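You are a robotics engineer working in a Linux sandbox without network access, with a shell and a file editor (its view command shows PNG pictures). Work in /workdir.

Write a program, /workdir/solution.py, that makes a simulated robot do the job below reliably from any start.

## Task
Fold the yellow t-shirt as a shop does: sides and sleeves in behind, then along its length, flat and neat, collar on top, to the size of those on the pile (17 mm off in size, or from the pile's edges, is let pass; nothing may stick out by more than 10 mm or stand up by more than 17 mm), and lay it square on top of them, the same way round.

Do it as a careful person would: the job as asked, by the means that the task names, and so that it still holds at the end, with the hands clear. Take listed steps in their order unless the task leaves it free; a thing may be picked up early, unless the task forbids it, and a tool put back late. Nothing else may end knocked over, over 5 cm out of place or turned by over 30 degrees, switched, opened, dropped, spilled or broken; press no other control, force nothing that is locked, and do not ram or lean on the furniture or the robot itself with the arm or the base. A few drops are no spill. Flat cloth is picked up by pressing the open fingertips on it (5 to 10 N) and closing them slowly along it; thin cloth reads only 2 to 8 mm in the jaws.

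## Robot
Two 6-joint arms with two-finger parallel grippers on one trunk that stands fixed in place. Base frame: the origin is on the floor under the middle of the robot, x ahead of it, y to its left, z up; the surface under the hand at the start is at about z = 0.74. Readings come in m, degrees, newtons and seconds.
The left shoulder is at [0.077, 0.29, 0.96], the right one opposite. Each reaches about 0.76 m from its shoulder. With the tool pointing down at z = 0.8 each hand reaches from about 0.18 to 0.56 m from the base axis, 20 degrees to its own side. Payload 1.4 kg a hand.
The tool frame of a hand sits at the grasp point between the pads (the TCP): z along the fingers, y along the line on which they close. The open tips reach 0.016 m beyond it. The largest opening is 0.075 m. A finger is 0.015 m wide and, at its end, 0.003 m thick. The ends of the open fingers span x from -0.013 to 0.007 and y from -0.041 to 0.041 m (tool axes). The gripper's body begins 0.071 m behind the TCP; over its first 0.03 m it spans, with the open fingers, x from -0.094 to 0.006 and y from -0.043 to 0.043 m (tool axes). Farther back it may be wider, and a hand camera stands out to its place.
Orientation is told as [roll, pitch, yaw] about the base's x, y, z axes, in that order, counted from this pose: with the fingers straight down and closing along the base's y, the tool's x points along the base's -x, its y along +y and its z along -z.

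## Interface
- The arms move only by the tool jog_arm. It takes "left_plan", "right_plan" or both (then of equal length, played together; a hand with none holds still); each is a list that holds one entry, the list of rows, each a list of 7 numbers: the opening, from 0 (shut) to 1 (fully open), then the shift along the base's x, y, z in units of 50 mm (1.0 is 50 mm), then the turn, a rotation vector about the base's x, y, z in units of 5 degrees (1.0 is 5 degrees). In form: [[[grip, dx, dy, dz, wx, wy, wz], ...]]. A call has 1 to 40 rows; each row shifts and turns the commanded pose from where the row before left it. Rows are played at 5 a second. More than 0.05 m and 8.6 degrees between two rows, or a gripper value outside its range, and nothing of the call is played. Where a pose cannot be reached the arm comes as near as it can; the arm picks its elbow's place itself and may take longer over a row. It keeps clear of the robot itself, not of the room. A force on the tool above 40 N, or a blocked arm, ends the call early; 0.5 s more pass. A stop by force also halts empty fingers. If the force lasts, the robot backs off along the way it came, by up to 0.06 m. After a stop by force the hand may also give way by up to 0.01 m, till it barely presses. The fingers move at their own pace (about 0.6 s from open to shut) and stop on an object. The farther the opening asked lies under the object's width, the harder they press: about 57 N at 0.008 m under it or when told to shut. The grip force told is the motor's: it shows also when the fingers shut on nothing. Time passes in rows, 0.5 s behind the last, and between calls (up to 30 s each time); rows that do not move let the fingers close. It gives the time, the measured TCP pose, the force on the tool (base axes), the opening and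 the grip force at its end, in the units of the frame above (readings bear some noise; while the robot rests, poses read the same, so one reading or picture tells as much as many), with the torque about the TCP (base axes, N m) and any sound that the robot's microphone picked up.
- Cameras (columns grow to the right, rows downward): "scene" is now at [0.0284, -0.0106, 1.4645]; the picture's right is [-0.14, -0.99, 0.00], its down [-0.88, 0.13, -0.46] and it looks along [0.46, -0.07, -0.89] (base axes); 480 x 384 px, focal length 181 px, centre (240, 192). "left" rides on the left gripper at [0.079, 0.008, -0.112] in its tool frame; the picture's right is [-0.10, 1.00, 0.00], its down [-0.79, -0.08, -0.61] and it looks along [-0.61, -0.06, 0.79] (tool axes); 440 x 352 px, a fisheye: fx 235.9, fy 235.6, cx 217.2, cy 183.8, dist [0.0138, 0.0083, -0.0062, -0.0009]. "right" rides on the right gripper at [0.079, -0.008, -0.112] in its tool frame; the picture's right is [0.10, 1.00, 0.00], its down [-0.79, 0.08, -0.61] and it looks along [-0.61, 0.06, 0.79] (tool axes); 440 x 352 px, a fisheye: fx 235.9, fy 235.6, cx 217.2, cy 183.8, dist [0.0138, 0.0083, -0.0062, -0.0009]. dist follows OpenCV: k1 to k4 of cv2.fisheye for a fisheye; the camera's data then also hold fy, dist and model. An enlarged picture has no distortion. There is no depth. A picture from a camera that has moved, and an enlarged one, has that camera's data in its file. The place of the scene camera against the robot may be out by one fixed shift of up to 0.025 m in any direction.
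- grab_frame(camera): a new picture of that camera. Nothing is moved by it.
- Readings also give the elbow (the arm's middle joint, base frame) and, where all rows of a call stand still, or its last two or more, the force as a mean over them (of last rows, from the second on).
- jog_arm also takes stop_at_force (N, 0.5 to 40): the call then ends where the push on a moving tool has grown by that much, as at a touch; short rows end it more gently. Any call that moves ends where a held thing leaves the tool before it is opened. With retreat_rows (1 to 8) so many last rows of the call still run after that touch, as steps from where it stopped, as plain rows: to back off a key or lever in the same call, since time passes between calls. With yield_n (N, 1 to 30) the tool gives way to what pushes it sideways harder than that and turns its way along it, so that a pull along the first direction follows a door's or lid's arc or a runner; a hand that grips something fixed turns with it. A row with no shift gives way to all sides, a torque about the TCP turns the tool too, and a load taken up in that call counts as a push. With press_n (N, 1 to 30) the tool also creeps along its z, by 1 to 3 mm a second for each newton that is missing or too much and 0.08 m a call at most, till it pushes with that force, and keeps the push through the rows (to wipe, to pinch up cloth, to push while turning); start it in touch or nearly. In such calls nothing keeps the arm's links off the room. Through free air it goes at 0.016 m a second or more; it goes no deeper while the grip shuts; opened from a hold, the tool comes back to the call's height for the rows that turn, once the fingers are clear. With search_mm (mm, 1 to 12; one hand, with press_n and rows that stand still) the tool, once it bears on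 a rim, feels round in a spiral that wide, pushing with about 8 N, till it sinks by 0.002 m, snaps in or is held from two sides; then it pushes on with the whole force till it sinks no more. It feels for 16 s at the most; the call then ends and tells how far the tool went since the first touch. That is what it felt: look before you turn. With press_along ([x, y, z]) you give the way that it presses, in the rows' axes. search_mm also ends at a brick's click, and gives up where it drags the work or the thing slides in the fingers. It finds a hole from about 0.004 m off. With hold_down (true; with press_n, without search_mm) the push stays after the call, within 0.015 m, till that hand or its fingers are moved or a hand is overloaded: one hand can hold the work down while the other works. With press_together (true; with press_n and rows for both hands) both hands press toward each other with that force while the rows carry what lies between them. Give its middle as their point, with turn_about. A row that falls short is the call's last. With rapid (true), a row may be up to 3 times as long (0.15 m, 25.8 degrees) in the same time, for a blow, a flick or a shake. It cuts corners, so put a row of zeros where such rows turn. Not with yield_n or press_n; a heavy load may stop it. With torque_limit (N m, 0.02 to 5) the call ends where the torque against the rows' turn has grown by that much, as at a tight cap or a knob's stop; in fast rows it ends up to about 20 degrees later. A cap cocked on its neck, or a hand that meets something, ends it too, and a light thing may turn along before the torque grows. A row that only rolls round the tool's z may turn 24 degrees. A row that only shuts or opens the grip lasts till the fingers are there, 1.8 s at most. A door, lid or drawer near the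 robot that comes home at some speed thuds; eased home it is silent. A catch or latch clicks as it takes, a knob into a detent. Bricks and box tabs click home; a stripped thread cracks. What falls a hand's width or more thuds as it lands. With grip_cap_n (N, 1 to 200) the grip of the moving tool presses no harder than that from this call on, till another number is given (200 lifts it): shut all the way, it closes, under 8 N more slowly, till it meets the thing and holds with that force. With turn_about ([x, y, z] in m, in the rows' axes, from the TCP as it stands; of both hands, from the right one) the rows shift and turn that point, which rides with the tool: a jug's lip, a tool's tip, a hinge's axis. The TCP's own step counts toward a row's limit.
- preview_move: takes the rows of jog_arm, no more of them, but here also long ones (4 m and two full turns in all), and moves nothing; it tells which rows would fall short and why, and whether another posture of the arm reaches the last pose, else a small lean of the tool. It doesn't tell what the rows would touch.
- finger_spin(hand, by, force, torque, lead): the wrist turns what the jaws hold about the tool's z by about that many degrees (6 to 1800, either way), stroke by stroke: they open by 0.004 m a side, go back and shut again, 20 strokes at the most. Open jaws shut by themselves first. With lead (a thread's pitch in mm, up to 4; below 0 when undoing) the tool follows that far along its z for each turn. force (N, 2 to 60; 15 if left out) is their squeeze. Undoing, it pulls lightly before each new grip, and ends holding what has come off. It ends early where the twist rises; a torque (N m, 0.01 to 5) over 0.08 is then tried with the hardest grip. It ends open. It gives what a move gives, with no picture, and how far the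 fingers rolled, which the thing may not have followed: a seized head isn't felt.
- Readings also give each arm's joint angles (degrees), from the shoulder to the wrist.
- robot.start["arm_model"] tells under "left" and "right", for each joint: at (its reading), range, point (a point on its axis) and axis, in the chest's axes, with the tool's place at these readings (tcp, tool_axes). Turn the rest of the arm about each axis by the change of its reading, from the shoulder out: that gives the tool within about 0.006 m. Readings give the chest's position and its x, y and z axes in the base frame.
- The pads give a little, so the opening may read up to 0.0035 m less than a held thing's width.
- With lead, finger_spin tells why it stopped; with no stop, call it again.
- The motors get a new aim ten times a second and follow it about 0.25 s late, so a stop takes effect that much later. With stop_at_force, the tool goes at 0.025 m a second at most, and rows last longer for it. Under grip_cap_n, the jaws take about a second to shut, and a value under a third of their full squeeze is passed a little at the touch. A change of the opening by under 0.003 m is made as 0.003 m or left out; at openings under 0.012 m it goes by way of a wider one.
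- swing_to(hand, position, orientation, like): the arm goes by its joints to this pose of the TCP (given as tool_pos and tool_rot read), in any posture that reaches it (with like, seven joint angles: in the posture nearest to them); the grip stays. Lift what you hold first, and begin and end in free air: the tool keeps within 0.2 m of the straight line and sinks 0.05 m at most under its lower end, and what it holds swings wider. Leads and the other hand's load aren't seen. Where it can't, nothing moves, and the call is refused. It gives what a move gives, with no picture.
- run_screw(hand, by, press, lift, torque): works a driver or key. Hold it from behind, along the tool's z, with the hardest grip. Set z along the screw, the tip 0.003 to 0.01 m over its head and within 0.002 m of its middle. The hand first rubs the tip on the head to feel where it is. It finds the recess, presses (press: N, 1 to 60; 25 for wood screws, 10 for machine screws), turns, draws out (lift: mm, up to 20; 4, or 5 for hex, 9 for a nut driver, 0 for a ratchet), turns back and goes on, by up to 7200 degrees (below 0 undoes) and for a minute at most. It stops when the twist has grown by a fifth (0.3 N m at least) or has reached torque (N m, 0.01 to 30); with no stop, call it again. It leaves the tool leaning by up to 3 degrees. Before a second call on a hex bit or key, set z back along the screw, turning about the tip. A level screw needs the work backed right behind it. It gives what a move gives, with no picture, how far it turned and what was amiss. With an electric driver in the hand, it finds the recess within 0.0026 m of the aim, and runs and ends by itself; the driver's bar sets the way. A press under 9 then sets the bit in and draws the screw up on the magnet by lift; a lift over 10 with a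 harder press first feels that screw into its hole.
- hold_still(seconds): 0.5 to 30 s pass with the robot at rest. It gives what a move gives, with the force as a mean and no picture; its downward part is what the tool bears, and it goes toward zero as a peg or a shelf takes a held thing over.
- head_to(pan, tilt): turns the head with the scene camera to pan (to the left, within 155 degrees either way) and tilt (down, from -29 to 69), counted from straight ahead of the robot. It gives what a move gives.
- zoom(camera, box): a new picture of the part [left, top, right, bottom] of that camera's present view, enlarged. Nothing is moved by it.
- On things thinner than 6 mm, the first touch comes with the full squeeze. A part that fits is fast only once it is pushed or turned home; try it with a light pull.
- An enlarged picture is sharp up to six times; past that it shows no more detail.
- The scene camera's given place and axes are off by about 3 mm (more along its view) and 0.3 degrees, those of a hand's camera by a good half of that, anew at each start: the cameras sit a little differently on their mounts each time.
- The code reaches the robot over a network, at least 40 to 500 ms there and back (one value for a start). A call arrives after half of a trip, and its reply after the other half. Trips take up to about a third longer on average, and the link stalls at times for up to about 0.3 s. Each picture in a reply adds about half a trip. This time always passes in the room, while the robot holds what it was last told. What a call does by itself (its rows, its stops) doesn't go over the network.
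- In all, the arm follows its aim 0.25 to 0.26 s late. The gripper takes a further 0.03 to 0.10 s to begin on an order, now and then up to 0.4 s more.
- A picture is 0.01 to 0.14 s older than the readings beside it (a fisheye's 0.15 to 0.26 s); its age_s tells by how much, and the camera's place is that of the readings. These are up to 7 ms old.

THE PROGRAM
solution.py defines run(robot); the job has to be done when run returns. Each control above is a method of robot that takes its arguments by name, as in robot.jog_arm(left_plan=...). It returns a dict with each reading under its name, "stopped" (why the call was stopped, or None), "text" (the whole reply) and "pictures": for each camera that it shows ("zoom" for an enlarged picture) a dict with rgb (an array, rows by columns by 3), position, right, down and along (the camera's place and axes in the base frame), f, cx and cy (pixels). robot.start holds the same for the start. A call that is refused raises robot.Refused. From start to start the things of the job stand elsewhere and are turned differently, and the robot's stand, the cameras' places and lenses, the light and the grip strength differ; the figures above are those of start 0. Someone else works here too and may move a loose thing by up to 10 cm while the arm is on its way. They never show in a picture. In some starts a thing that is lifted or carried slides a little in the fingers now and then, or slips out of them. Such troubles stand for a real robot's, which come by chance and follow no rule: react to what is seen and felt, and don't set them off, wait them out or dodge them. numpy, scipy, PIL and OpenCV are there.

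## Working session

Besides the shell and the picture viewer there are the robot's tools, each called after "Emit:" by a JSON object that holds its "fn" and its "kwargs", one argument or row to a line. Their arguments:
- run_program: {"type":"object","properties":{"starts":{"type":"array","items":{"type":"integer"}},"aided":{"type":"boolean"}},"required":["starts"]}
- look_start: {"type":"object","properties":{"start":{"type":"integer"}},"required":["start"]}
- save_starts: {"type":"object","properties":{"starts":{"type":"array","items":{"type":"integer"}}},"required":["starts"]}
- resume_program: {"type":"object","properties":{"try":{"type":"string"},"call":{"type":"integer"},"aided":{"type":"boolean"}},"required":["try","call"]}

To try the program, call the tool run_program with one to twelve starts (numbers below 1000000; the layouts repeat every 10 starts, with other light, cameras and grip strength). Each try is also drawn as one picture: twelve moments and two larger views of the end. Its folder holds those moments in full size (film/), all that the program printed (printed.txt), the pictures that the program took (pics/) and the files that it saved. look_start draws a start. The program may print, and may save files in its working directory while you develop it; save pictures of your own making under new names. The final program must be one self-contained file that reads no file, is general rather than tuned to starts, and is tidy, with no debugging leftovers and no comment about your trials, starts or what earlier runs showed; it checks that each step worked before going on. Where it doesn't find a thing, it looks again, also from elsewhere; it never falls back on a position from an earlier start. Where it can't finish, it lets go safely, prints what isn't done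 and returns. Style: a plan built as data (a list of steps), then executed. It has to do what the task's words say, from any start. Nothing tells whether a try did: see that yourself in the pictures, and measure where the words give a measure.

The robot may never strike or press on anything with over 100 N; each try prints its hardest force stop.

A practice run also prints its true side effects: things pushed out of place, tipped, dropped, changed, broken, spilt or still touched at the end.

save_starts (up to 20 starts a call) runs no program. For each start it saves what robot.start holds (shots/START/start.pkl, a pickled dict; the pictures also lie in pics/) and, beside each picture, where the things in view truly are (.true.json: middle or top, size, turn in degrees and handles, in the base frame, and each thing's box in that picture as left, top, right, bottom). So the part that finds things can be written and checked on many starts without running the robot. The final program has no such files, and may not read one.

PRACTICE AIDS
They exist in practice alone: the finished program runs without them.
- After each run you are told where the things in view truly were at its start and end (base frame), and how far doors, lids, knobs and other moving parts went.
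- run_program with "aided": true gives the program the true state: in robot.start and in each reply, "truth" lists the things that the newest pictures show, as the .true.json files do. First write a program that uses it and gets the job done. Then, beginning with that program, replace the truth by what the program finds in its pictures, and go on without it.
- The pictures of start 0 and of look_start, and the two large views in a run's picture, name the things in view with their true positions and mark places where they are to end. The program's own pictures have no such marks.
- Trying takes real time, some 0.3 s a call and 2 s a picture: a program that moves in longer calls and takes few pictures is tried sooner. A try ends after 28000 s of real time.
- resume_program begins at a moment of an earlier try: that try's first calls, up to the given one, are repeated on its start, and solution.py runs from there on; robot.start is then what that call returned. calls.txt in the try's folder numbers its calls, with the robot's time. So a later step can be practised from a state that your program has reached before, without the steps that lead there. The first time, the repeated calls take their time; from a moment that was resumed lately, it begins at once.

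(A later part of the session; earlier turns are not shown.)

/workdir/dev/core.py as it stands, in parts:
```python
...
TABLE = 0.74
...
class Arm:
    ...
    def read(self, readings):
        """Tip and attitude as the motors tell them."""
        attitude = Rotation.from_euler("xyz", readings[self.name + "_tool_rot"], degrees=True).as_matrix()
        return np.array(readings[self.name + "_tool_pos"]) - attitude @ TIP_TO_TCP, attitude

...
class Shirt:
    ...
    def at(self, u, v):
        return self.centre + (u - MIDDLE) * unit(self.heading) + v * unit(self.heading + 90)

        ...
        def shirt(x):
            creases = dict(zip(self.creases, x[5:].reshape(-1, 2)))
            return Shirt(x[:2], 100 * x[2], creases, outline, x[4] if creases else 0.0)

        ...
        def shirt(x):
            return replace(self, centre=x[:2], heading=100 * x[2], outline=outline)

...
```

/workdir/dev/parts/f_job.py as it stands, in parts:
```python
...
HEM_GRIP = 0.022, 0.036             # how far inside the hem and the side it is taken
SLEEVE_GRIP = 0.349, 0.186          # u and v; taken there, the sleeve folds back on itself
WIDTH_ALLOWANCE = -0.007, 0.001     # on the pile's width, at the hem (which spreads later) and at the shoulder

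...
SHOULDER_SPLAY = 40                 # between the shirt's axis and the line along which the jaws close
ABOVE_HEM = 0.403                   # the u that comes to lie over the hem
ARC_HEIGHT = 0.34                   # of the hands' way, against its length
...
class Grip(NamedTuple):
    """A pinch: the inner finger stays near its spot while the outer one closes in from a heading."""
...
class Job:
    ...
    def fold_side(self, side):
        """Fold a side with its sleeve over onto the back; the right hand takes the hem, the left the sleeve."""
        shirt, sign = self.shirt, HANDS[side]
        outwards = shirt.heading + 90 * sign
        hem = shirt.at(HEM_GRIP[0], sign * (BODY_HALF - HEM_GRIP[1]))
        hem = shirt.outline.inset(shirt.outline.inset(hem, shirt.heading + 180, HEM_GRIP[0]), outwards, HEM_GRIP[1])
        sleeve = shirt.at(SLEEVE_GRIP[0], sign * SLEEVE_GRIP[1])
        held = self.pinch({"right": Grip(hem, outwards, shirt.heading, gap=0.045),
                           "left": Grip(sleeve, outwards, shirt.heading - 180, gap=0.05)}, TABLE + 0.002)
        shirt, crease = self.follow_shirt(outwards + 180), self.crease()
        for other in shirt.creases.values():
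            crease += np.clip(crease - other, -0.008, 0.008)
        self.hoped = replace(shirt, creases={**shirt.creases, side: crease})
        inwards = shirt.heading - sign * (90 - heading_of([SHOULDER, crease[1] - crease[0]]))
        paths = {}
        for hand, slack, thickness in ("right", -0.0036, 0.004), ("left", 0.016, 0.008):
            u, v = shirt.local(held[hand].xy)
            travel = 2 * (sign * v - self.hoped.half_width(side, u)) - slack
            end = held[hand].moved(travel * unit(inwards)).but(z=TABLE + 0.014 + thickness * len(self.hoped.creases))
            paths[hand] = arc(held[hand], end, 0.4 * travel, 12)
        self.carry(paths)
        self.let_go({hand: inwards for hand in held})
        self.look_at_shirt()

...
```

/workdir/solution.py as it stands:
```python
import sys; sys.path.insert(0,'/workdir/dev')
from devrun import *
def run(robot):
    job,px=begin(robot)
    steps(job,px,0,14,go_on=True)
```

View /workdir/dev/m7.png

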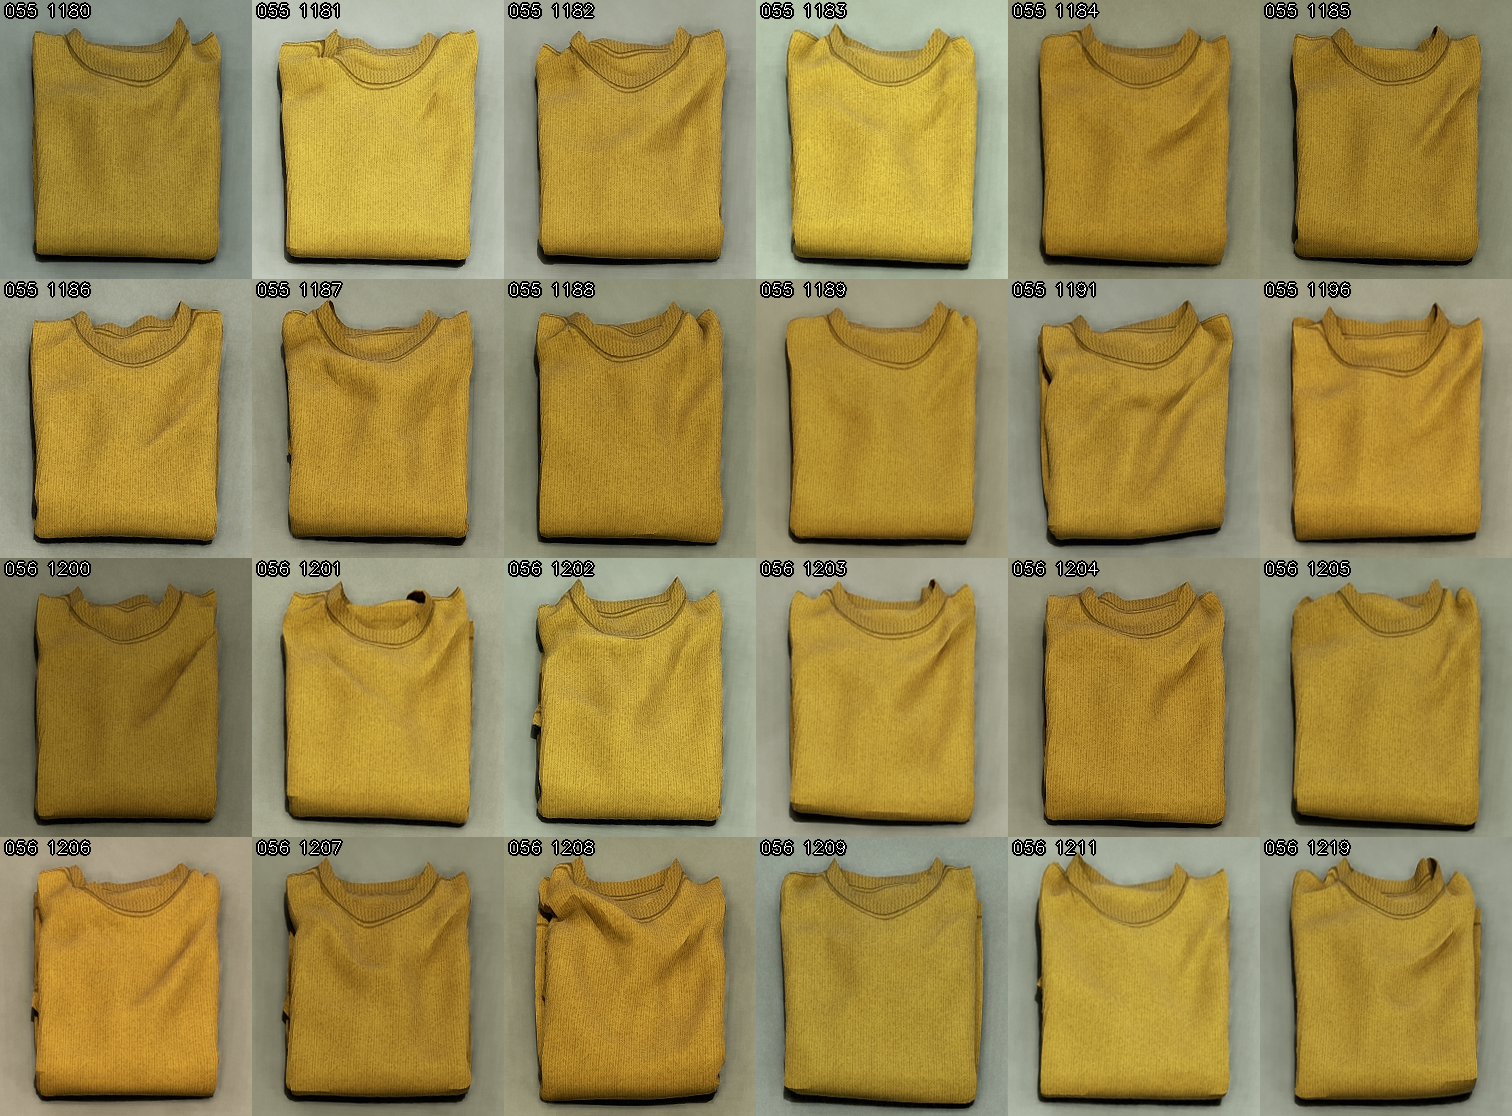

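```bash
cd /workdir; cat dev/parts/c_see.py; cat dev/dry.py; cat runs/056_start1202/log.txt | cut -c1-200 | sed -n '/^## 7/,$p'
```

```text
# ---------------------------------------------------------------------------------------------
# Pictures

def yellow(r, g, b):
    """Above zero where a pixel shows the yellow shirt; it pales in bright light."""
    return np.minimum((0.34 + 0.0015 * np.maximum(g, 75)) * g - b, np.minimum(r - 0.92 * g, g - 0.45 * r)) - 2


def deep_yellow(r, g, b):
    """Like yellow, but strict enough to leave out the wooden board under the pile."""
    return np.minimum(yellow(r, g, b + 0.08 * g), g - 45)


def green(r, g, b):
    """Above zero where a pixel shows the top shirt of the pile."""
    return np.minimum(0.8 * g - r, 0.8 * g - b) - 2


def pixels_of(picture, points):
    """Where points appear in a picture without distortion."""
    rays = points - picture["position"]
    depth = rays @ picture["along"]
    return np.stack([picture["cx"] + picture["f"] * (rays @ picture["right"]) / depth,
                     picture["cy"] + picture["f"] * (rays @ picture["down"]) / depth], axis=-1)


def rays_of(picture, pixels):
    """Directions in which a fisheye camera sees pixels."""
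    plane = (pixels + 0.5 - [picture["cx"], picture["cy"]]) / [picture["f"], picture["fy"]]
    radius = angle = norm(plane, axis=1) + 1e-9
    for _ in range(5):
        angle = radius / np.polyval([*picture["dist"][::-1], 1], angle ** 2)
    local = np.column_stack([plane * (np.sin(angle) / radius)[:, None], np.cos(angle)])
    return local @ np.array([picture["right"], picture["down"], picture["along"]])


def mask_of(rgb, colour):
    score = colour(*cv2.split(cv2.GaussianBlur(rgb.astype(np.float32), (0, 0), 0.7)))
    return cv2.medianBlur((score > 0).astype(np.uint8), 5)


def largest_patches(mask, count=1):
    """The largest connected patches of a mask, with their holes filled."""
    contours, _ = cv2.findContours(mask, cv2.RETR_EXTERNAL, cv2.CHAIN_APPROX_NONE)
    patches = np.zeros_like(mask)
    for contour in sorted(contours, key=cv2.contourArea)[-count:]:
        cv2.drawContours(patches, [contour], 0, 1, cv2.FILLED)
    return patches


def border_of(patch):
    """The points (column, row) between the pixels of a patch and those beside it."""
    across = np.argwhere(patch[:, 1:] != patch[:, :-1])[:, ::-1] + [0.5, 0]
    down = np.argwhere(patch[1:] != patch[:-1])[:, ::-1] + [0, 0.5]
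    return np.vstack([across, down])


class Outline:
    """The largest patch of a colour in a scene picture, seen from above on a level plane."""

    def __init__(self, picture, colour, low, high, level, cell):
        self.low, self.level, self.cell, self.colour = np.array(low), level, cell, colour
        x, y = np.meshgrid(np.arange(low[0], high[0], cell), np.arange(low[1], high[1], cell))
        pixels = (pixels_of(picture, np.dstack([x, y, np.full_like(x, level)])) - 0.5).astype(np.float32)
        self.rgb = cv2.remap(picture["rgb"], pixels, None, cv2.INTER_LINEAR)
        self.mask = mask_of(self.rgb, colour)
        self.patch = largest_patches(self.mask)
        self.area = self.patch.sum() * cell ** 2
        self.points = self.low + cell * border_of(self.patch)
        inside, outside = (cv2.distanceTransform(m, cv2.DIST_L2, cv2.DIST_MASK_PRECISE)
                           for m in (self.patch, 1 - self.patch))
        self.field = cell * (outside - inside + self.patch - 0.5)

    def distance(self, points):
        """How far points lie outside the patch."""
        return map_coordinates(self.field, ((points - self.low) / self.cell).T[::-1], order=1, mode="nearest")

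    def area_beyond(self, other):
        """How much of the colour, in any patch, lies well outside another outline."""
        spots = self.low + self.cell * np.argwhere(self.mask)[:, ::-1]
        return np.sum(other.distance(spots) > 0.006) * self.cell ** 2

    def inset(self, point, heading, depth):
        """A point moved along a heading so that the edge lies that deep ahead of it."""
        ways = np.arange(-0.02, depth + 0.03, 0.0005)
        beyond = np.flatnonzero(self.distance(point + ways[:, None] * unit(heading)) > 0)
        return point + (ways[beyond[0]] - depth) * unit(heading) if len(beyond) else point


# ---------------------------------------------------------------------------------------------
# The shirts

HALF_PATTERN = np.array([(0, 0.1665), (0.264, 0.167), (0.2485, 0.205), (0.338, 0.26), (0.346, 0.255),
                         (0.409, 0.141), (0.441, 0.064), (0.452, 0.053), (0.439, 0.033), (0.4345, 0.0)])
PATTERN = np.vstack([HALF_PATTERN, HALF_PATTERN[-2::-1] * [1, -1]])
BODY_HALF, SHOULDER, COLLAR = 0.1665, 0.43, 0.452
MIDDLE = COLLAR / 2


def outside_polygon(polygon, points):
    """How far points lie outside a polygon."""
    edges = np.roll(polygon, -1, axis=0) - polygon
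    rays = points[:, None] - polygon
    along = np.clip((rays * edges).sum(2) / (edges * edges).sum(1), 0, 1)
    distance = norm(rays - along[..., None] * edges, axis=2).min(1)
    spans = (rays[..., 1] < 0) != (rays[..., 1] < edges[:, 1])
    before = (rays[..., 1] * edges[:, 0] - rays[..., 0] * edges[:, 1]) * edges[:, 1] > 0
    return np.where((spans & before).sum(1) % 2, -distance, distance)


def best_fit(misses, guess):
    """The values near a guess that make most misses small; large misses count less and less."""
    for scale in np.geomspace(0.02, 0.002, 12):
        miss = misses(guess)
        slope = np.array([misses(guess + step) - miss for step in 1e-4 * np.eye(len(guess))]) / 1e-4
        trusted = slope / (1 + (miss / scale) ** 2)
        guess = guess - np.linalg.solve(trusted @ slope.T + 0.2 * np.eye(len(guess)), trusted @ miss)
    return guess


@dataclass
class Shirt:
    """Where a shirt lies, and where its creases are.

    The creases "left" and "right" hold their distance from the middle line at the hem and at the
    shoulder; the crease "end" holds its u at the left and at the right. The hem lies at the u by
    which the cloth has crept together.
    """
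    centre: np.ndarray
    heading: float
    creases: dict = field(default_factory=dict)
    outline: Outline = None
    hem: float = 0.0

    def at(self, u, v):
        return self.centre + (u - MIDDLE) * unit(self.heading) + v * unit(self.heading + 90)

    def local(self, points):
        return (points - self.centre) @ axes(self.heading).T + [MIDDLE, 0]

    def half_width(self, side, u):
        hem, shoulder = self.creases.get(side, (BODY_HALF, BODY_HALF))
        return hem + (shoulder - hem) * u / SHOULDER

    def end(self, v):
        left, right = self.creases.get("end", (self.hem, self.hem))
        return (left + right) / 2 + (left - right) * v / 0.19

    def across(self, u):
        """The v of the middle between the two side creases."""
        return (self.half_width("left", u) - self.half_width("right", u)) / 2 if len(self.creases) > 1 else 0.0

    @property
    def axis(self):
        """The heading of the line midway between the sides."""
        return self.heading + heading_of([SHOULDER, self.across(SHOULDER) - self.across(0)])

    @property
    def length(self):
        return COLLAR - self.end(0)

    @property
    def width(self):
        return sum(self.half_width(side, COLLAR - self.length / 2) for side in HANDS)

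    @property
    def middle(self):
        u = COLLAR - self.length / 2
        return self.at(u, self.across(u))

    def distance(self, points):
        """How far points lie outside the shirt as it should look with these creases."""
        local = self.local(points)
        u, v = local.T
        distances = [outside_polygon(PATTERN, local), self.end(v) - u]
        distances += [sign * v - self.half_width(side, u) for side, sign in HANDS.items() if side in self.creases]
        return np.max(distances, axis=0)

    def samples(self):
        """Points of the shirt, one for each square centimetre."""
        grid = self.centre + np.mgrid[-0.36:0.36:0.01, -0.36:0.36:0.01].reshape(2, -1).T
        return grid[self.distance(grid) < 0]

    def misfit(self):
        """How far the outline that was seen lies from the one that these creases give, on average."""
        return np.abs(self.distance(self.outline.points)).mean()

    def placed(self, outline, span):
        """This shirt, laid roughly on an outline and turned by up to span degrees."""
        u, v = self.local(self.samples()).mean(0)
        weight = outline.low + outline.cell * np.argwhere(outline.patch).mean(0)[::-1]
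        points = outline.points[::max(1, len(outline.points) // 100)]
        shirts = [replace(self, heading=self.heading + twist) for twist in range(-span, span + 1, 5)]
        shirts = [replace(shirt, centre=shirt.centre + weight - shirt.at(u, v)) for shirt in shirts]
        return min(shirts, key=lambda shirt: np.abs(shirt.distance(points)).mean())

    def fitted(self, outline, camera=None):
        """This shirt, moved onto an outline. With the camera's place, also how much higher that truly is."""
        points = outline.points[::max(1, len(outline.points) // 300)]

        def shirt(x):
            creases = dict(zip(self.creases, x[5:].reshape(-1, 2)))
            return Shirt(x[:2], 100 * x[2], creases, outline, x[4] if creases else 0.0)

        def misses(x):
            seen = points if camera is None else points + (points - camera[:2]) * x[3] / (camera[2] - outline.level)
            return np.r_[shirt(x).distance(seen), 0.2 * (x - guess)[4:]]

        guess = np.r_[self.centre, self.heading / 100, 0, self.hem, np.ravel(list(self.creases.values()))]
        best = best_fit(misses, guess)
        return shirt(best), best[3]

    def followed(self, outline, heading):
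        """This shirt, moved as a whole onto the half of an outline that lies towards a heading."""
        points = outline.points[(outline.points - self.middle) @ unit(heading) > 0.025]
        if len(points) < 200:
            raise Trouble("too little of the shirt is to be seen")

        def shirt(x):
            return replace(self, centre=x[:2], heading=100 * x[2], outline=outline)

        return shirt(best_fit(lambda x: shirt(x).distance(points[::5]), np.r_[self.centre, self.heading / 100]))


# dry run: fake robot, reports reach / clearance margins of every move
import sys;sys.path.insert(0,'/workdir/dev')
import build,core,pickle
from core import *
def box(x,y,z,n=4): return np.array([[a,b,c] for a in np.linspace(*x,n) for b in np.linspace(*y,n) for c in np.linspace(*z,n)])
HANDPTS=np.vstack([box((.05,.098),(-.035,.035),(.068,.09),5),box((-.006,.094),(-.043,.043),(.087,.12),5),box((-.1,-.065),(-.022,.022),(.108,.148),3),box((.014,.074),(-.03,.03),(.12,.2),3),box((-.007,.013),(-.01,.01),(.0,.08),2)])
def body_points(arm,q):
    tip,R,_=arm.forward(q);P=HANDPTS@R.T+tip
    a=turn('z',q[0]);b=a@turn('y',q[1]);c=b@turn('y',q[2]);d=c@turn('y',q[3])
    p2=arm.shoulder+.02*a[:,0]+UPPER_ARM*b[:,2];p3=p2+c@FOREARM;p4=p3-WRIST*d[:,2]
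    L=np.vstack([np.linspace(arm.shoulder,p2,6),np.linspace(p2,p3,7),np.linspace(p3,p4,3)])
    return P,L
def margins(arms,qs,pile=None):
    from scipy.spatial.distance import cdist
    B={h:body_points(arms[h],qs[h]) for h in qs};m={}
    for h,(P,L) in B.items():
        q=np.degrees(qs[h])
        m[h[0]+'plate']=min(np.maximum(P[:,0]-.17,P[:,2]-.85).min(),np.maximum(L[-1,0]-.21,L[-1,2]-.89))*1000
        if pile is not None:
            l=np.abs((P[:-8,:2]-pile.middle)@np.array([unit(pile.axis),unit(pile.axis+90)]).T)-[.125,.105]
            m[h[0]+'pile']=np.maximum(l.max(1),P[:-8,2]-PT[0]).min()*1000
        m[h[0]+'table']=(P[:-8,2].min()-.74)*1000
        m[h[0]+'J6']=118-abs(q[5]);m[h[0]+'J5']=90-abs(q[4]);m[h[0]+'J4']=min(178+q[3],5-q[3])
    (P,L),(Q,M)=B['left'],B['right']
    m['hands']=min(cdist(P,Q).min(),cdist(P,M).min()-.04,cdist(L,Q).min()-.04,cdist(L,M).min()-.115)*1000
    return m
PT=[.791];DR=[0.0]
class FakeOutline:
    level=.746;colour=yellow;points=None;area=1;mask=np.ones(1)
    def area_beyond(s,o): return 0
    def inset(s,p,*a): return p
class Fake:
    class Refused(Exception): pass
    def __init__(s,start): s.start=start;s.t=0
    def jog_arm(s,**k):
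        n=len([v for kk,v in k.items() if 'plan' in kk][0][0]);s.t+=n*.2+.7
        A=s.job.body.arms;r={'stopped':None,'text':''}
        for h,a in A.items():
            tip,R,_=a.forward(a.q);r[h+'_tool_pos']=tip+R@TIP_TO_TCP;r[h+'_tool_rot']=Rotation.from_matrix(R).as_euler('xyz',degrees=True);r[h+'_opening']=.003;r[h+'_grasp_force']=50
        return r
    def head_to(s,**k): pass
    def grab_frame(s,camera): return {'pictures':{camera:None}}
def make(start):
    st=pickle.load(open(f'/workdir/shots/{start}/start.pkl','rb'))
    import json,glob
    T={t['name']:t for t in json.load(open(glob.glob(f'/workdir/shots/{start+10*(start==4)}/pics/*scene*.true.json')[0]))['things']}
    f=Fake(st);job=Job(f);f.job=job
    y=T['yellow t-shirt'];C=np.array(y['own_corners'])[:,:2];o=(C[0]+C[1])/2;u=np.array(y['neck'][:2])-o;u/=np.linalg.norm(u)
    job.shirt=Shirt(o+u*MIDDLE,heading_of(u))
    g=T['folded green t-shirt'];h=g['yaw']+90
    job.pile=Shirt(np.array(g['centre'][:2])-unit(h)*(COLLAR-.1145-MIDDLE),h,{'left':(.0945,.0945),'right':(.0945,.0945),'end':(.223,.223)})
    job.body.calibration.sight=lambda *a:True
    job.shirt.outline=FakeOutline()
    def look(*a):
        job.body.park();job.shirt=job.hoped or job.shirt;job.hoped=None;return job.shirt
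    job.look_at_shirt=look
    job.body.close_up=lambda *a:(None,job.shirt.outline);Shirt.followed=lambda s,*a:s
    job.body.tip=lambda h:np.array(job.body.pose(h)[:3])
    def lookp():
        p=job.body.pose('right');l=sys._getframe(1).f_locals
        if 'fingers' in l:
            m=pushed(l['board'],l['way'],l['bend'])[:2];job.pushes.append((l['board'].copy(),l['way'],l['bend']));job.pile=replace(job.pile,centre=job.pile.centre+m-job.pile.middle)
            if job.verbose: print('   pile',m.round(3),round(job.pile.axis),'lever',round(lever_for(l['bend']),3))
        if job.laid and job.seat is None: job.seat=np.zeros(2);job.shirt=job.pile
        job.body.park();return job.pile
    job.look_at_pile=lookp;job.pushes=[];job.drift=lambda:DR[0]
    job.pile.outline=FakeOutline()
    def after(st):
        if st.action is Job.fold_length:
            job.shirt.centre=job.at-[.402-MIDDLE,0];print('   fold end',job.at.round(3)) if job.verbose else 0
        if st.action is Job.push_pile:
            pass
        if st.action is Job.lay_on_pile: PT[0]=.826
        if st.action is Job.smooth: PT[0]=.791
    def let_go(a,old=job.let_go,**k):
        job.at=np.mean([job.body.pose(h).xy for h in HANDS],0);old(a,**k)
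    job.let_go=let_go
    job.fake_after=after
    rec={h:[] for h in HANDS}
    for h,a in job.body.arms.items():
        def row(p,a=a,h=h,old=a.row):
            r=old(p);rec[h].append((a.q.copy(),np.degrees(Rotation.from_matrix(a.forward(a.q)[1]@p.attitude.T).magnitude())));return r
        a.row=row
    old=job.body.move;job.worst={}
    def move(w,*a,**k):
        for h in rec: rec[h].clear()
        old(w,*a,**k);A=job.body.arms;M={}
        for i in range(max(map(len,rec.values()))):
            m=margins(A,{h:rec[h][i][0] if rec[h] else A[h].q for h in rec},None if sys._getframe(1).f_code.co_name=='push_pile' and i>7 else job.pile)
            for h in rec: m[h[0]+'lean']=-rec[h][i][1] if rec[h] else 0
            for kk,v in m.items():
                if v<M.get(kk,(1e9,))[0]: M[kk]=(v,i)
        for kk,v in M.items(): job.worst[kk]=min(job.worst.get(kk,1e9),v[0])
        if job.verbose: print(f'     {sys._getframe(1).f_code.co_name:12s} n={i+1:3d}',' '.join(f'{kk}={v[0]:.0f}@{v[1]}' for kk,v in M.items() if v[0]<(-.5 if 'lean' in kk else 12 if 'J' in kk else 35)))
    job.body.move=move
    return job,f
if __name__=='__main__':
    for a in sys.argv[2:]: exec(a)
    starts=eval(sys.argv[1]);W={}
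    for start in starts:
        job,f=make(start);job.verbose=len(starts)==1
        job.body.park()
        for i,st in enumerate(PLAN[1:]):
            if job.verbose: print(st.what,f'{f.t:.0f}')
            job.worst={}
            if st.action is Job.smooth: job.shirt.outline.points=np.array([job.shirt.at(u,v) for u,v in[(0,.12),(.4,.12),(0,-.12),(.38,-.12)]])
            st.action(job,**st.settings)
            if st.action is Job.push_pile:
                for _ in range(5):
                    if st.fault(job,**st.settings): st.action(job,**st.settings)
                gap=min(job.shirt.distance(np.array([pushed(b,w*t,k)[:2]+a*unit(pushed(b,w*t,k)[2])+c*unit(pushed(b,w*t,k)[2]+90) for t in np.linspace(0,1,20) for a in(-.125,.135) for c in (-.105,0,.115)])).min() for b,w,k in job.pushes)
                print(start,'pushes',[(float(round(w,2)),float(round(k,1))) for _,w,k in job.pushes],'end',(np.r_[job.pile.middle*1e3,job.pile.axis]-job.station(st.settings.get('goal'))*[1e3,1e3,1]).round(),'gap',round(gap*1e3),st.fault(job,**st.settings));job.pushes=[]
            if hasattr(job,'fake_after'): job.fake_after(st)
            for k,v in job.worst.items():
                if v<W.setdefault(st.what,{}).get(k,(1e9,))[0]: W[st.what][k]=(v,start)
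    for w,M in W.items(): print(w,':',' '.join(f'{kk}={v[0]:.0f}#{v[1]}' for kk,v in M.items() if v[0]<(-.5 if 'lean' in kk else 12 if 'J' in kk else 35)))
    print('time',f.t)
## 7 fold the shoulders over to the hem
   63 hover      t=139 w=766 l p=[242  52 848] o=[-127   34    7] err=[ 2.4 -0.7 -1.6] F=[0.1 1.  2.9] op=51.6 gf=0
   63 hover      t=139 w=766 r p=[246 -92 848] o=[133  34  -7] err=[-0.8  0.   0.4] F=[ 0.8 -1.3  1.9] op=52.1 gf=0
   65 sight l [-1.3 -0.8  0.6]
   66 sight r [-5.3  0.1  1.1]
   67 pinch      t=145 w=808 l p=[261  37 747] o=[-127   34    7] err=[-2.3  0.7  1.7] F=[-5.5  1.7 10.9] op=2.9 gf=54
   67 pinch      t=145 w=808 r p=[263 -76 747] o=[133  34  -7] err=[-5.6 -7.1  0.8] F=[-4.6 -2.9 10.2] op=3.1 gf=57
   68 follow [-9.7 -4.6] 1.6 hands [394.4 -67.9] [401.2  53.1]
   69 fold_lengt t=152 w=875 l p=[637  69 762] o=[-47  34  -8] err=[10.4 -3.1 14.1] F=[ 4.5 -0.8  3.8] op=2.4 gf=52
   69 fold_lengt t=152 w=875 r p=[653 -68 762] o=[53 34  8] err=[ 3.   2.4 10.4] F=[-12.8  -3.4   3.9] op=2.9 gf=57
   70 let_go     t=155 w=909 l p=[665  95 822] o=[-47  34  -2] err=[ 1.1 -1.3  0.6] F=[16.6 -2.5 -1.9] op=17.5 gf=0
   70 let_go     t=155 w=909 r p=[684 -90 822] o=[53 34  2] err=[ 0.3 -0.  -1.4] F=[-8.6 -1.3 -0.8] op=18.0 gf=0
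   73 shirt m=[571.7  -3.9] h=9.3 ax=6.1 left=[109.   84.6] right=[65.9 89.4] end=[234.1 221.4] W=174 L=224 res=1.4 out=8.0 in=-10.6 top 0.78
== state 7 saved at call 73
TRUTH 7 hemspread=32 neck-hem lateral=-12 along=35 sides=[199. 167. 217. 167.] top=0.78 cuffs=[[-0.8, -17.0], [-9.7, 88.5]] neck=[111.9   2.1] hem=[75.6 -3. ] top=0.78
## 8 make room for the pile
   74 hover      t=166 w=924 l p=[526  57 831] o=[-82  33   0] err=[ 0.8 -0.9 -2.4] F=[ 0.  -0.4  0.2] op=0.0 gf=44
   74 hover      t=166 w=924 r p=[547 -72 831] o=[84 32  0] err=[2.5 0.8 0.3] F=[-2.9 -2.   0.9] op=0.0 gf=44
   76 sight l [-0.8  4.7 -0.1]
   77 sight r [2.5 4.2 4. ]
   78 slide      t=172 w=961 l p=[611  53 812] o=[-82  33   0] err=[ 1.8 -1.8 -0.7] F=[11.2 -2.7 -2. ] op=0.0 gf=44
   78 slide      t=172 w=961 r p=[643 -83 812] o=[84 32  0] err=[-2.4  1.2 -4.5] F=[ 4.7  1.4 -3.6] op=0.0 gf=44
   81 shirt m=[660.8  -8.1] h=13.1 ax=11.2 left=[97.3 87.5] right=[72.2 90. ] end=[231.9 223.8] W=176 L=224 res=1.5 out=8.6 in=-10.5 top 0.776
== state 8 saved at call 81
TRUTH 8 hemspread=33 neck-hem lateral=-11 along=34 sides=[201. 168. 216. 170.] top=0.776 
## 9 push the pile in front of the shirt
   83 pile m=[ 492.9 -456. ] h=21.5 ax=21.1 left=[82.9 85.9] right=[87.8 95.7] end=[229.  227.2] W=179 L=224 res=1.6 out=3.5 in=-9.2 top 0.776
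   83 plan way=203 bend=-0.3 from [ 492.9 -456.    21.1] to [ 426.4 -264.6   17.2] goal [369.  -69.6  10. ]
   84 hover      t=184 w=978 r p=[ 542 -594  844] o=[-69  20   0] err=[ 1.7 -0.9 -0.4] F=[-9.5  3.4 -0.7] op=59.5 gf=0
   86 push_pile  t=194 w=990 r p=[ 465 -403  844] o=[-73  -2   0] err=[ 2.4 -2.1 -2.1] F=[ 3.7 -1.2 -2.5] op=59.5 gf=0
   89 pile m=[ 421.1 -272.1] h=19.0 ax=19.3 left=[74.8 87.5] right=[86.4 95.1] end=[228.6 228. ] W=178 L=224 res=1.4 out=2.9 in=-7.7 top 0.776
   91 pile m=[ 421.2 -272. ] h=18.7 ax=19.2 left=[72.5 86.4] right=[89.  96.1] end=[229.  227.7] W=178 L=224 res=1.4 out=3.0 in=-8.1 top 0.776
   91 plan way=209 bend=-0.8 from [ 421.2 -272.    19.2] to [368.8 -70.    9.9] goal [369.  -69.6  10. ]
   92 hover      t=204 w=1004 r p=[ 460 -413  844] o=[-72  -2   0] err=[-0.6 -1.8  0.9] F=[ 0.5 -0.4  2.5] op=60.2 gf=0
   94 push_pile  t=214 w=1018 r p=[ 384 -213  844] o=[-81  -2   0] err=[-2.1 -3.1  0.5] F=[ 1.2  0.6 -4. ] op=60.2 gf=0
   97 pile m=[361.9 -74.1] h=11.0 ax=10.7 left=[73.1 86.6] right=[79.3 96.7] end=[232.8 227.8] W=177 L=222 res=1.3 out=5.6 in=-7.4 top 0.776
== state 9 saved at call 97
## 10 line the shirt up with the pile
== state 10 saved at call 97
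## 11 pull the shirt onto the pile
   99 TRUE green=[375. -59.] h=10 blue=[13, 10] yellow=[298, 14] box=[[197, 94], [198, -74], [414, -67], [398, 102]] hem=[[381, 29], [376, -3]] neck=[414, 19] top=0.776
   99 pile m=[362.  -74.1] h=10.9 ax=10.7 left=[72.8 87. ] right=[79.7 96.2] end=[232.6 227.9] W=177 L=222 res=1.3 out=5.4 in=-7.4 top 0.776
  101 TRUE green=[375. -59.] h=10 blue=[13, 10] yellow=[298, 14] box=[[197, 94], [198, -74], [414, -67], [398, 102]] hem=[[381, 29], [376, -3]] neck=[414, 19] top=0.776
  101 shirt m=[661.1  -8. ] h=12.8 ax=11.2 left=[95.8 87.8] right=[73.7 89.8] end=[231.  223.7] W=176 L=225 res=1.5 out=8.2 in=-10.9 top 0.776
  102 hover      t=227 w=1038 l p=[546  26 841] o=[-79  32   6] err=[ 0.5  0.7 -0.1] F=[-1.2  1.1  2.6] op=49.9 gf=0
  102 hover      t=227 w=1038 r p=[567 -87 841] o=[101  32  -6] err=[ 0.5 -2.4  2.3] F=[-6.4 -1.3 -0.3] op=49.9 gf=0
  103 TRUE green=[375. -59.] h=10 blue=[13, 10] yellow=[298, 14] box=[[197, 94], [198, -74], [414, -67], [398, 102]] hem=[[381, 29], [376, -3]] neck=[414, 19] top=0.776
  104 sight l [-1.7 -0.2  0.3]
  105 sight r [-2.2 -0.8  0.1]
  106 pinch      t=234 w=1090 l p=[568  31 744] o=[-79  32   6] err=[ 2.3 -6.1  9.7] F=[-2.4 -0.3  8.9] op=7.4 gf=11
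  106 pinch      t=234 w=1090 r p=[590 -83 744] o=[101  32  -6] err=[ 3.8  2.2 12. ] F=[ 2.2  0.4 10. ] op=7.9 gf=15
  107 lay_on_pil t=240 w=1182 l p=[292 -33 845] o=[-78  32  30] err=[ 0.7 -1.1 -1.1] F=[ 3.7 -3.  -1.9] op=6.7 gf=9
  107 lay_on_pil t=240 w=1182 r p=[ 316 -146  845] o=[102  32 -30] err=[-0.7  0.9  1.7] F=[ 7.8  0.2 -0.5] op=7.2 gf=11
  108 TRUE green=[369. -60.] h=9 blue=[19, 10] yellow=[22, -1] box=[[-70, 75], [-57, -86], [130, -89], [119, 89]] hem=[[108, 17], [105, -24]] neck=[121, -1] top=0.858
  108 drift -5.3
  109 lay_on_pil t=242 w=1234 l p=[257 -39 831] o=[-75  32  32] err=[ 1.8 -1.3 -0.4] F=[1.2 1.2 1.8] op=6.7 gf=8
  109 lay_on_pil t=242 w=1234 r p=[ 288 -151  831] o=[105  32 -32] err=[-1.   0.4  2.1] F=[ 3.1  1.  -0.1] op=7.2 gf=11
  110 let_go     t=245 w=1263 l p=[220 -46 891] o=[-75  32  10] err=[ 1.5 -0.2  0.6] F=[ 2.4 -4.5 -1.9] op=37.9 gf=0
  110 let_go     t=245 w=1263 r p=[ 250 -158  891] o=[105  32 -10] err=[-1.3 -0.3  2.1] F=[-4.1  1.2 -3.3] op=38.2 gf=0
  113 TRUE green=[369. -60.] h=9 blue=[19, 10] yellow=[-7, 0] box=[[-109, 76], [-100, -89], [107, -81], [87, 98]] hem=[[81, 24], [79, -18]] neck=[104, 6] top=0.826
  113 pile m=[362.  -74.1] h=10.9 ax=10.7 left=[72.8 87. ] right=[79.7 96.2] end=[232.6 227.9] W=177 L=222 res=1.3 out=5.4 in=-7.4 top 0.826
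== state 11 saved at call 113
TRUTH 11 hemspread=41 neck-hem lateral=-4 along=24 sides=[198. 166. 207. 179.] top=0.826 green=[369. -60.] h=9 blue=[19, 10] yellow=[-7, 0] box=[[-109, 76], [-100, -89], [107, -81], [87, 98]] hem=[[81
## 12 pat the shirt flat
  114 hover      t=256 w=1278 l p=[262 -37 867] o=[-77  36   0] err=[-1.  -1.  -1.8] F=[-0.5  0.8  2.9] op=0.0 gf=44
  114 hover      t=256 w=1278 r p=[ 288 -154  867] o=[103  36   0] err=[-1.1 -0.8  0.1] F=[0.  0.1 2.5] op=0.0 gf=44
  116 pat        t=264 w=1345 l p=[413  -1 847] o=[-77  36   0] err=[ 0.7  0.2 -0.4] F=[ 0.1  0.7 -4.4] op=0.0 gf=44
  116 pat        t=264 w=1345 r p=[ 440 -122  847] o=[103  36   0] err=[-2.8 -0.2 -0.9] F=[ 1.4  1.3 -2. ] op=0.0 gf=44
  119 pile m=[362.  -74.1] h=10.9 ax=10.7 left=[72.8 87. ] right=[79.7 96.2] end=[232.6 227.9] W=177 L=222 res=1.3 out=5.4 in=-7.4 top 0.823
== state 12 saved at call 119
TRUTH 12 hemspread=42 neck-hem lateral=-5 along=21 sides=[196. 165. 207. 184.] top=0.823 green=[369. -60.] h=9 blue=[19, 10] yellow=[-7, 1] box=[[-108, 76], [-103, -89], [104, -84], [87, 99]] hem=[[82
## 13 push the pile back into its place
  121 pile m=[361.8 -73.9] h=14.4 ax=12.5 left=[78.2 91.4] right=[ 58.5 100.1] end=[237.2 228.9] W=180 L=219 res=4.1 out=7.4 in=-11.8 top 0.823
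  121 plan way=-202 bend=-0.5 from [361.8 -73.9  12.5] to [ 415.6 -268.6   18.4] goal [ 492.9 -456.    21.1]
  122 hover      t=276 w=1362 r p=[324  67 844] o=[101  -2   0] err=[ 0.9  1.4 -0.3] F=[ 0.  -1.4  0.7] op=60.0 gf=0
  124 push_pile  t=286 w=1413 r p=[ 364 -134  844] o=[107  -2   0] err=[-0.4 -1.1 -0. ] F=[-0.5 -1.2 -3.5] op=60.0 gf=0
  127 pile m=[ 420.2 -274.1] h=23.6 ax=22.2 left=[66.2 92.5] right=[ 56.1 103.3] end=[235.6 226.7] W=181 L=221 res=4.7 out=9.3 in=-20.4 top 0.823
  129 pile m=[ 420.3 -274.1] h=23.5 ax=22.1 left=[66.7 92.6] right=[ 56.5 102.8] end=[235.4 227. ] W=181 L=221 res=4.8 out=9.1 in=-21.4 top 0.823
  129 plan way=-196 bend=0.1 from [ 420.3 -274.1   22.1] to [ 492.6 -455.9   21.2] goal [ 492.9 -456.    21.1]
  130 hover      t=299 w=1429 r p=[ 366 -138  844] o=[108  -2   0] err=[ 0.  -1.5 -0.2] F=[ 1.1 -0.2  1.7] op=60.0 gf=0
  132 push_pile  t=308 w=1474 r p=[ 441 -321  844] o=[107  -2   0] err=[-1.5  0.1  0.1] F=[-0.8 -1.8 -3.6] op=60.0 gf=0
  135 pile m=[ 493.  -453.5] h=24.8 ax=22.7 left=[76.8 93.7] right=[ 55.8 104.7] end=[235.8 226.7] W=185 L=221 res=5.3 out=7.7 in=-25.1 top 0.823
== state 13 saved at call 135
TRUTH 13 hemspread=43 neck-hem lateral=-5 along=21 sides=[197. 165. 209. 184.] top=0.823 green=[ 497. -439.] h=19 blue=[17, 6] yellow=[-7, -1] box=[[-109, 74], [-103, -90], [106, -86], [87, 97]] hem=[
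```

```bash
cd /workdir; ls -d runs/047* runs/049* runs/05[0-4]*; ls runs/047*/ | grep -E "s7.*png"; ls runs/053*/ | grep -E "s7.*png"; cat dev/mont.py; cat runs/047*/solution.py
```

```text
runs/047_start1146
runs/049_start1141
runs/050_start1141
runs/051_start1141
runs/052_start1141
runs/053_start1146
runs/054_start1146
s7_061_zoom.png
s7_101_zoom.png
s7f_063_left.png
s7f_064_right.png
s7f_065_zoom.png
s7f_067_left.png
s7f_068_right.png
s7f_069_zoom.png
s7f_071_left.png
s7f_072_right.png
s7f_073_zoom.png
s7f_075_left.png
s7f_076_right.png
s7f_077_zoom.png
s7f_079_left.png
s7f_080_right.png
s7f_081_zoom.png
s7f_083_left.png
s7f_084_right.png
s7f_085_zoom.png
s7f_087_left.png
s7f_088_right.png
s7f_089_zoom.png
s7f_091_left.png
s7f_092_right.png
s7f_093_zoom.png
s7f_095_left.png
s7f_096_right.png
s7f_097_zoom.png
s7h_057_zoom.png
s7h_058_left.png
s7h_059_right.png
s7_060_zoom.png
s7_065_zoom.png
s7h_056_zoom.png
s7h_057_left.png
s7h_058_right.png
import sys,glob,cv2,numpy as np,os
args=sys.argv[1:]
cols=3;sc=1.0
fs=[]
for a in args:
    if a.startswith('c='): cols=int(a[2:])
    elif a.startswith('s='): sc=float(a[2:])
    else: fs+=sorted(glob.glob(a))
ims=[]
for f in fs:
    im=cv2.imread(f)
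    im=cv2.resize(im,None,fx=sc,fy=sc,interpolation=cv2.INTER_AREA if sc<1 else cv2.INTER_CUBIC)
    t=f.split('/');lab=(t[-2].split('start')[-1]+' ' if len(t)>1 else '')+t[-1][:-4]
    cv2.putText(im,lab,(4,14),0,0.5,(0,0,0),3);cv2.putText(im,lab,(4,14),0,0.5,(255,255,255),1)
    ims.append(im)
h=max(i.shape[0] for i in ims);w=max(i.shape[1] for i in ims)
rows=-(-len(ims)//cols)
M=np.zeros((rows*h,cols*w,3),np.uint8)
for k,im in enumerate(ims):
    M[k//cols*h:k//cols*h+im.shape[0],k%cols*w:k%cols*w+im.shape[1]]=im
cv2.imwrite('/workdir/dev/m.png',M)
print(len(ims),M.shape)
import sys; sys.path.insert(0,'/workdir/dev')
from devrun import *
def run(robot):
    job,px=begin(robot,f'/workdir/runs/046_start{number()}/state_6.pkl');b=job.body
    old=b.move
    def move(w,*a,**k):
        old(w,*a,**k)
    s0=job.shirt
    def cu():
        t=px.truth;A=axes(s0.axis-180)
        f=lambda p:np.r_[mm(A@(np.array(p[:2])-s0.middle)),mm(p[2]-TABLE)]
        log('CUFF',*[f(p) for p in t['own_corners'][2:]],'hands',*[f(b.tip(h)) for h in HANDS])
    def carry(paths):
        n=len(paths['left']);cuts=[3,5,7,9,11,13,15,17]
        for i,j in zip([0]+cuts,cuts+[n]):
            b.move({h:p[i:j] for h,p in paths.items()})
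            t=px.tag;px.tag=t+'f'
            for h in HANDS: px.grab_frame(camera=h)
            px.zoom(camera='scene',box=[140,90,340,250]);px.tag=t;cu()
    job.carry=carry
    px.zoom(camera='scene',box=[140,90,340,250]);cu()
    steps(job,px,7,8,go_on=True);cu()
```

```bash
cd /workdir; grep CUFF runs/047*/log.txt; python dev/mont.py 'runs/047*/s7f_0[6-8]*_right.png' 'runs/047*/s7f_09[0-2]_right.png' 'runs/047*/s7f_0[6-8]*_left.png' 'runs/047*/s7f_09[0-2]_left.png' c=4 s=0.9
```

```text
CUFF [-144.1  -54.7   12. ] [-140.8   22.2   20. ] hands [-242.5  513.   177.1] [-271.1 -524.5  178.8]
CUFF [-150.1  -55.6   44. ] [-144.7   25.3   46. ] hands [-170.1   55.9   71.1] [-175.3  -58.9   72.1]
CUFF [-123.   -51.4   76. ] [-106.8   21.2   76. ] hands [-136.8   54.8  110.5] [-141.1  -56.1  113.8]
CUFF [-50.4 -66.6  48. ] [-47.2   7.4  32. ] hands [-88.4  53.4 134.3] [-90.6 -54.1 141. ]
CUFF [-11.5 -70.7  31. ] [-16.7  56.5  25. ] hands [-27.7  52.2 150.9] [-29.7 -52.3 157.4]
CUFF [ 70.6 -68.2  27. ] [ 3.6 64.9 26. ] hands [ 34.9  53.6 150. ] [ 37.4 -52.4 159.2]
CUFF [ 84.8 -62.6   9. ] [36.9 75.9 21. ] hands [ 94.7  60.1 136. ] [ 98.6 -51.8 140.4]
CUFF [ 94.7 -66.9   9. ] [59.  79.2 25. ] hands [148.7  61.4 115.2] [154.6 -55.3 111.5]
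CUFF [ 99.6 -68.1   9. ] [63.9 74.1 27. ] hands [177.1  66.3  67.3] [186.8 -59.2  73.2]
CUFF [101.6 -68.1   9. ] [68.8 71.9 26. ] hands [190.8  68.3  28.1] [199.4 -60.2  29.4]
CUFF [101.6 -68.1   9. ] [66.9 74.  26. ] hands [-241.4  513.6  176.7] [-274.3 -525.5  180.4]
16 (1268, 1584, 3)
```

View /workdir/dev/m.png

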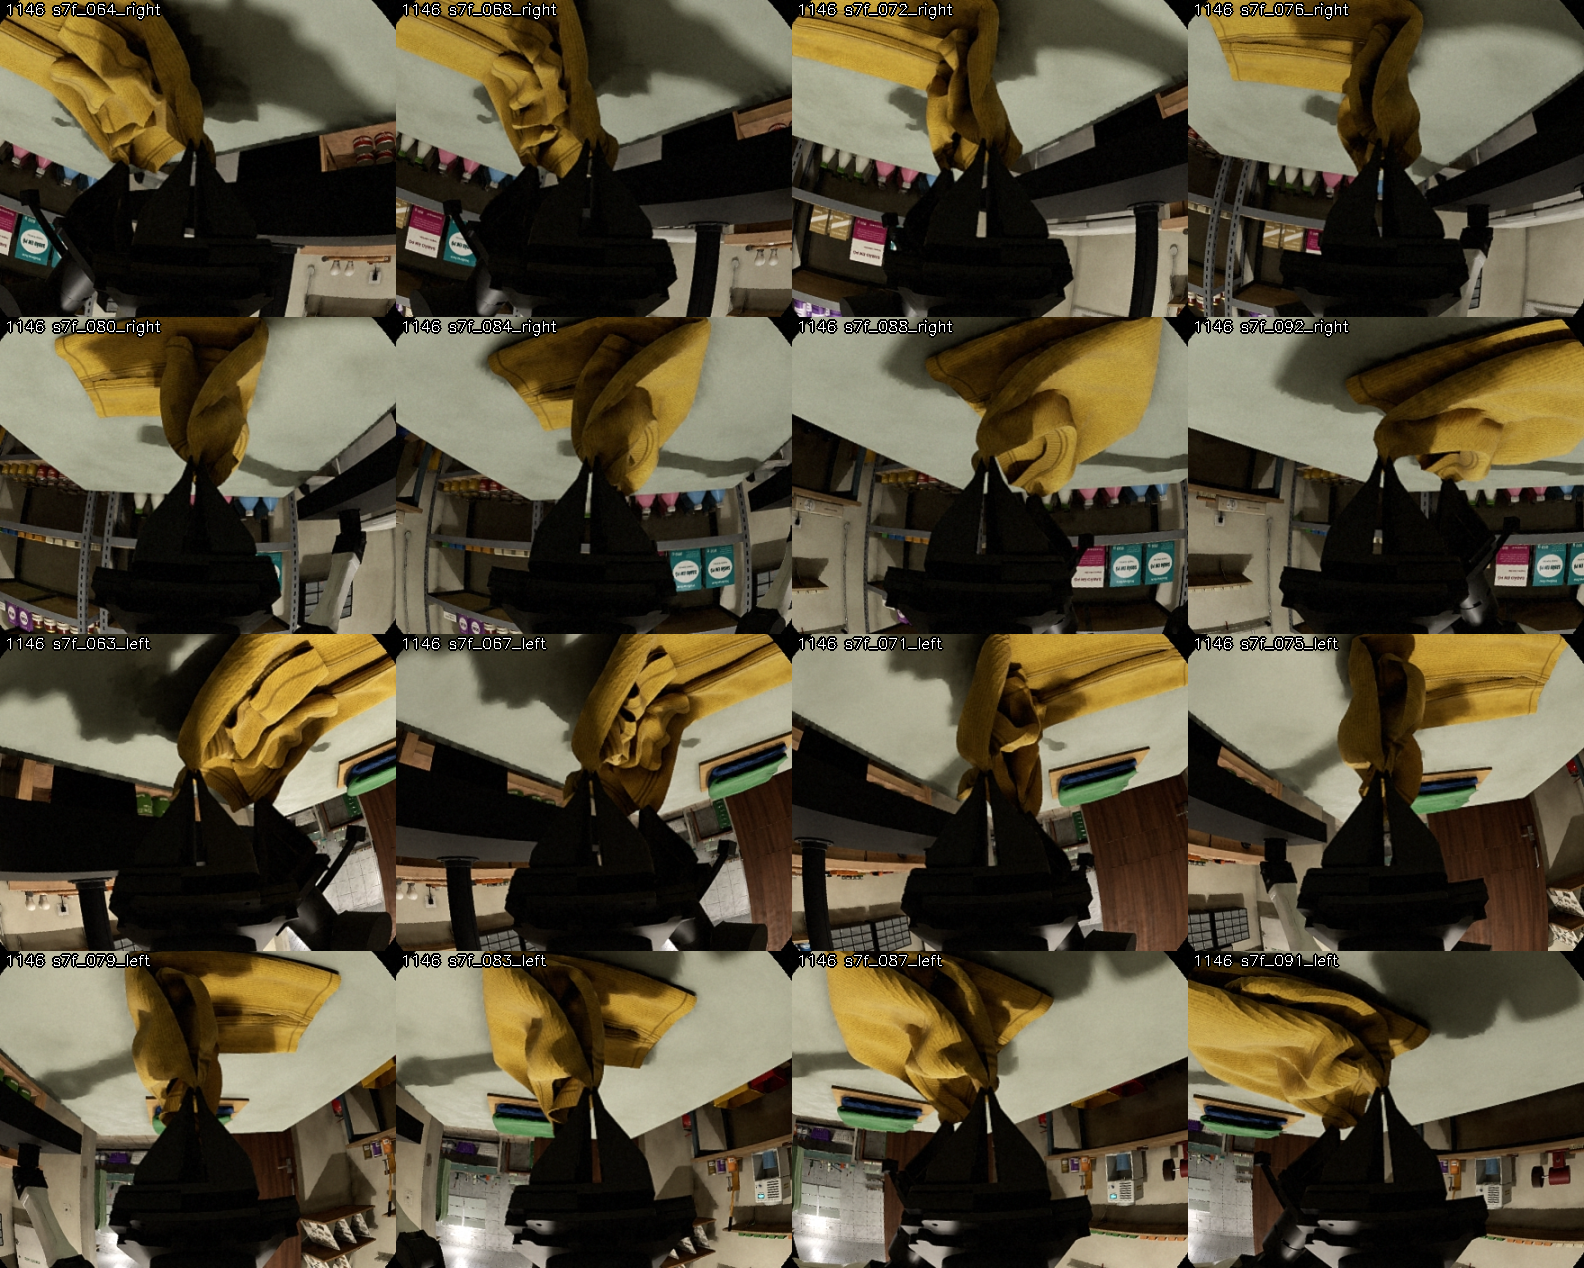

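```bash
cd /workdir; cp -r dev/parts dev/parts_056; python - <<'E'
import re
f='dev/parts/f_job.py';s=open(f).read()
s=s.replace('''SLEEVE_GRIP = 0.349, 0.186          # u and v; taken there, the sleeve folds back on itself
WIDTH_ALLOWANCE = -0.007, 0.001 ''','''SLEEVE_GRIP = {"left": (0.349, 0.186), "right": (0.345, 0.2)}   # u and v; the cuff beyond it folds back
SLEEVE_PINCH = {"left": dict(gap=0.05), "right": dict(gap=0.046, dip=3, push=7)}
WIDTH_ALLOWANCE = -0.012, 0.005 ''')
s=s.replace('ABOVE_HEM = 0.403','ABOVE_HEM = 0.406')
s=s.replace('''sleeve = shirt.at(SLEEVE_GRIP[0], sign * SLEEVE_GRIP[1])''','''sleeve = shirt.at(*np.multiply(SLEEVE_GRIP[side], [1, sign]))''')
s=s.replace('''Grip(sleeve, outwards, shirt.heading - 180, gap=0.05)}, TABLE + 0.002)''','''Grip(sleeve, outwards, shirt.heading - 180, **SLEEVE_PINCH[side])}, TABLE + 0.002)''')
open(f,'w').write(s)
E
python dev/dry.py '[4]' | sed -n '/fold the near/,/turn the collar/p'; python dev/dry.py 'range(10)' | tail -16
```

```text
fold the near side in 31
     hover        n= 18 
     pinch        n= 16 
     carry        n= 12 
     let_go       n=  8 
     park         n= 15 
draw the shirt nearer 48
     hover        n= 18 
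     rub          n= 15 
     park         n= 16 
fold the far side in 60
     hover        n= 18 llean=-10@12
     pinch        n= 16 llean=-4@0
     carry        n= 12 
     let_go       n=  8 
     park         n= 15 
turn the collar towards the robot 78
fold the near side in : 
draw the shirt nearer : 
fold the far side in : llean=-10#4
turn the collar towards the robot : lJ6=9#4 rtable=30#4 rlean=-39#4
9 pushes [(0.21, -0.8), (0.21, -0.7)] end [-2. -1. -1.] gap 44 None
9 pushes [(-0.21, -0.8), (-0.21, -0.8)] end [ 0.  0. -0.] gap 7 None
turn the shirt across the table : lJ4=12#0 rplate=27#5 llean=-30#0 rlean=-23#0
smooth the shirt : rpile=35#1 llean=-15#4 rlean=-24#4
fold the near side in : 
draw the shirt nearer : 
fold the far side in : llean=-10#0
turn the collar towards the robot : lJ6=9#0 rtable=30#0 rlean=-39#0
fold the shoulders over to the hem : lplate=24#0 ltable=18#0 rplate=24#0 rpile=13#3 rtable=23#1 llean=-21#1 rlean=-19#1
make room for the pile : ltable=25#0 rpile=16#1 rtable=16#0 hands=30#4 llean=-19#0 rlean=-26#0
push the pile in front of the shirt : rpile=10#9 rJ4=12#1 rlean=-11#6
line the shirt up with the pile : ltable=23#8 rtable=14#0 llean=-19#8 rlean=-27#1
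pull the shirt onto the pile : lplate=17#2 lpile=20#0 rplate=34#1 rpile=15#5 rtable=35#5 rlean=-7#5
pat the shirt flat : 
push the pile back into its place : rpile=23#5 rJ6=6#9 rJ4=12#1 rlean=-11#7
time 243.49999999999994
```

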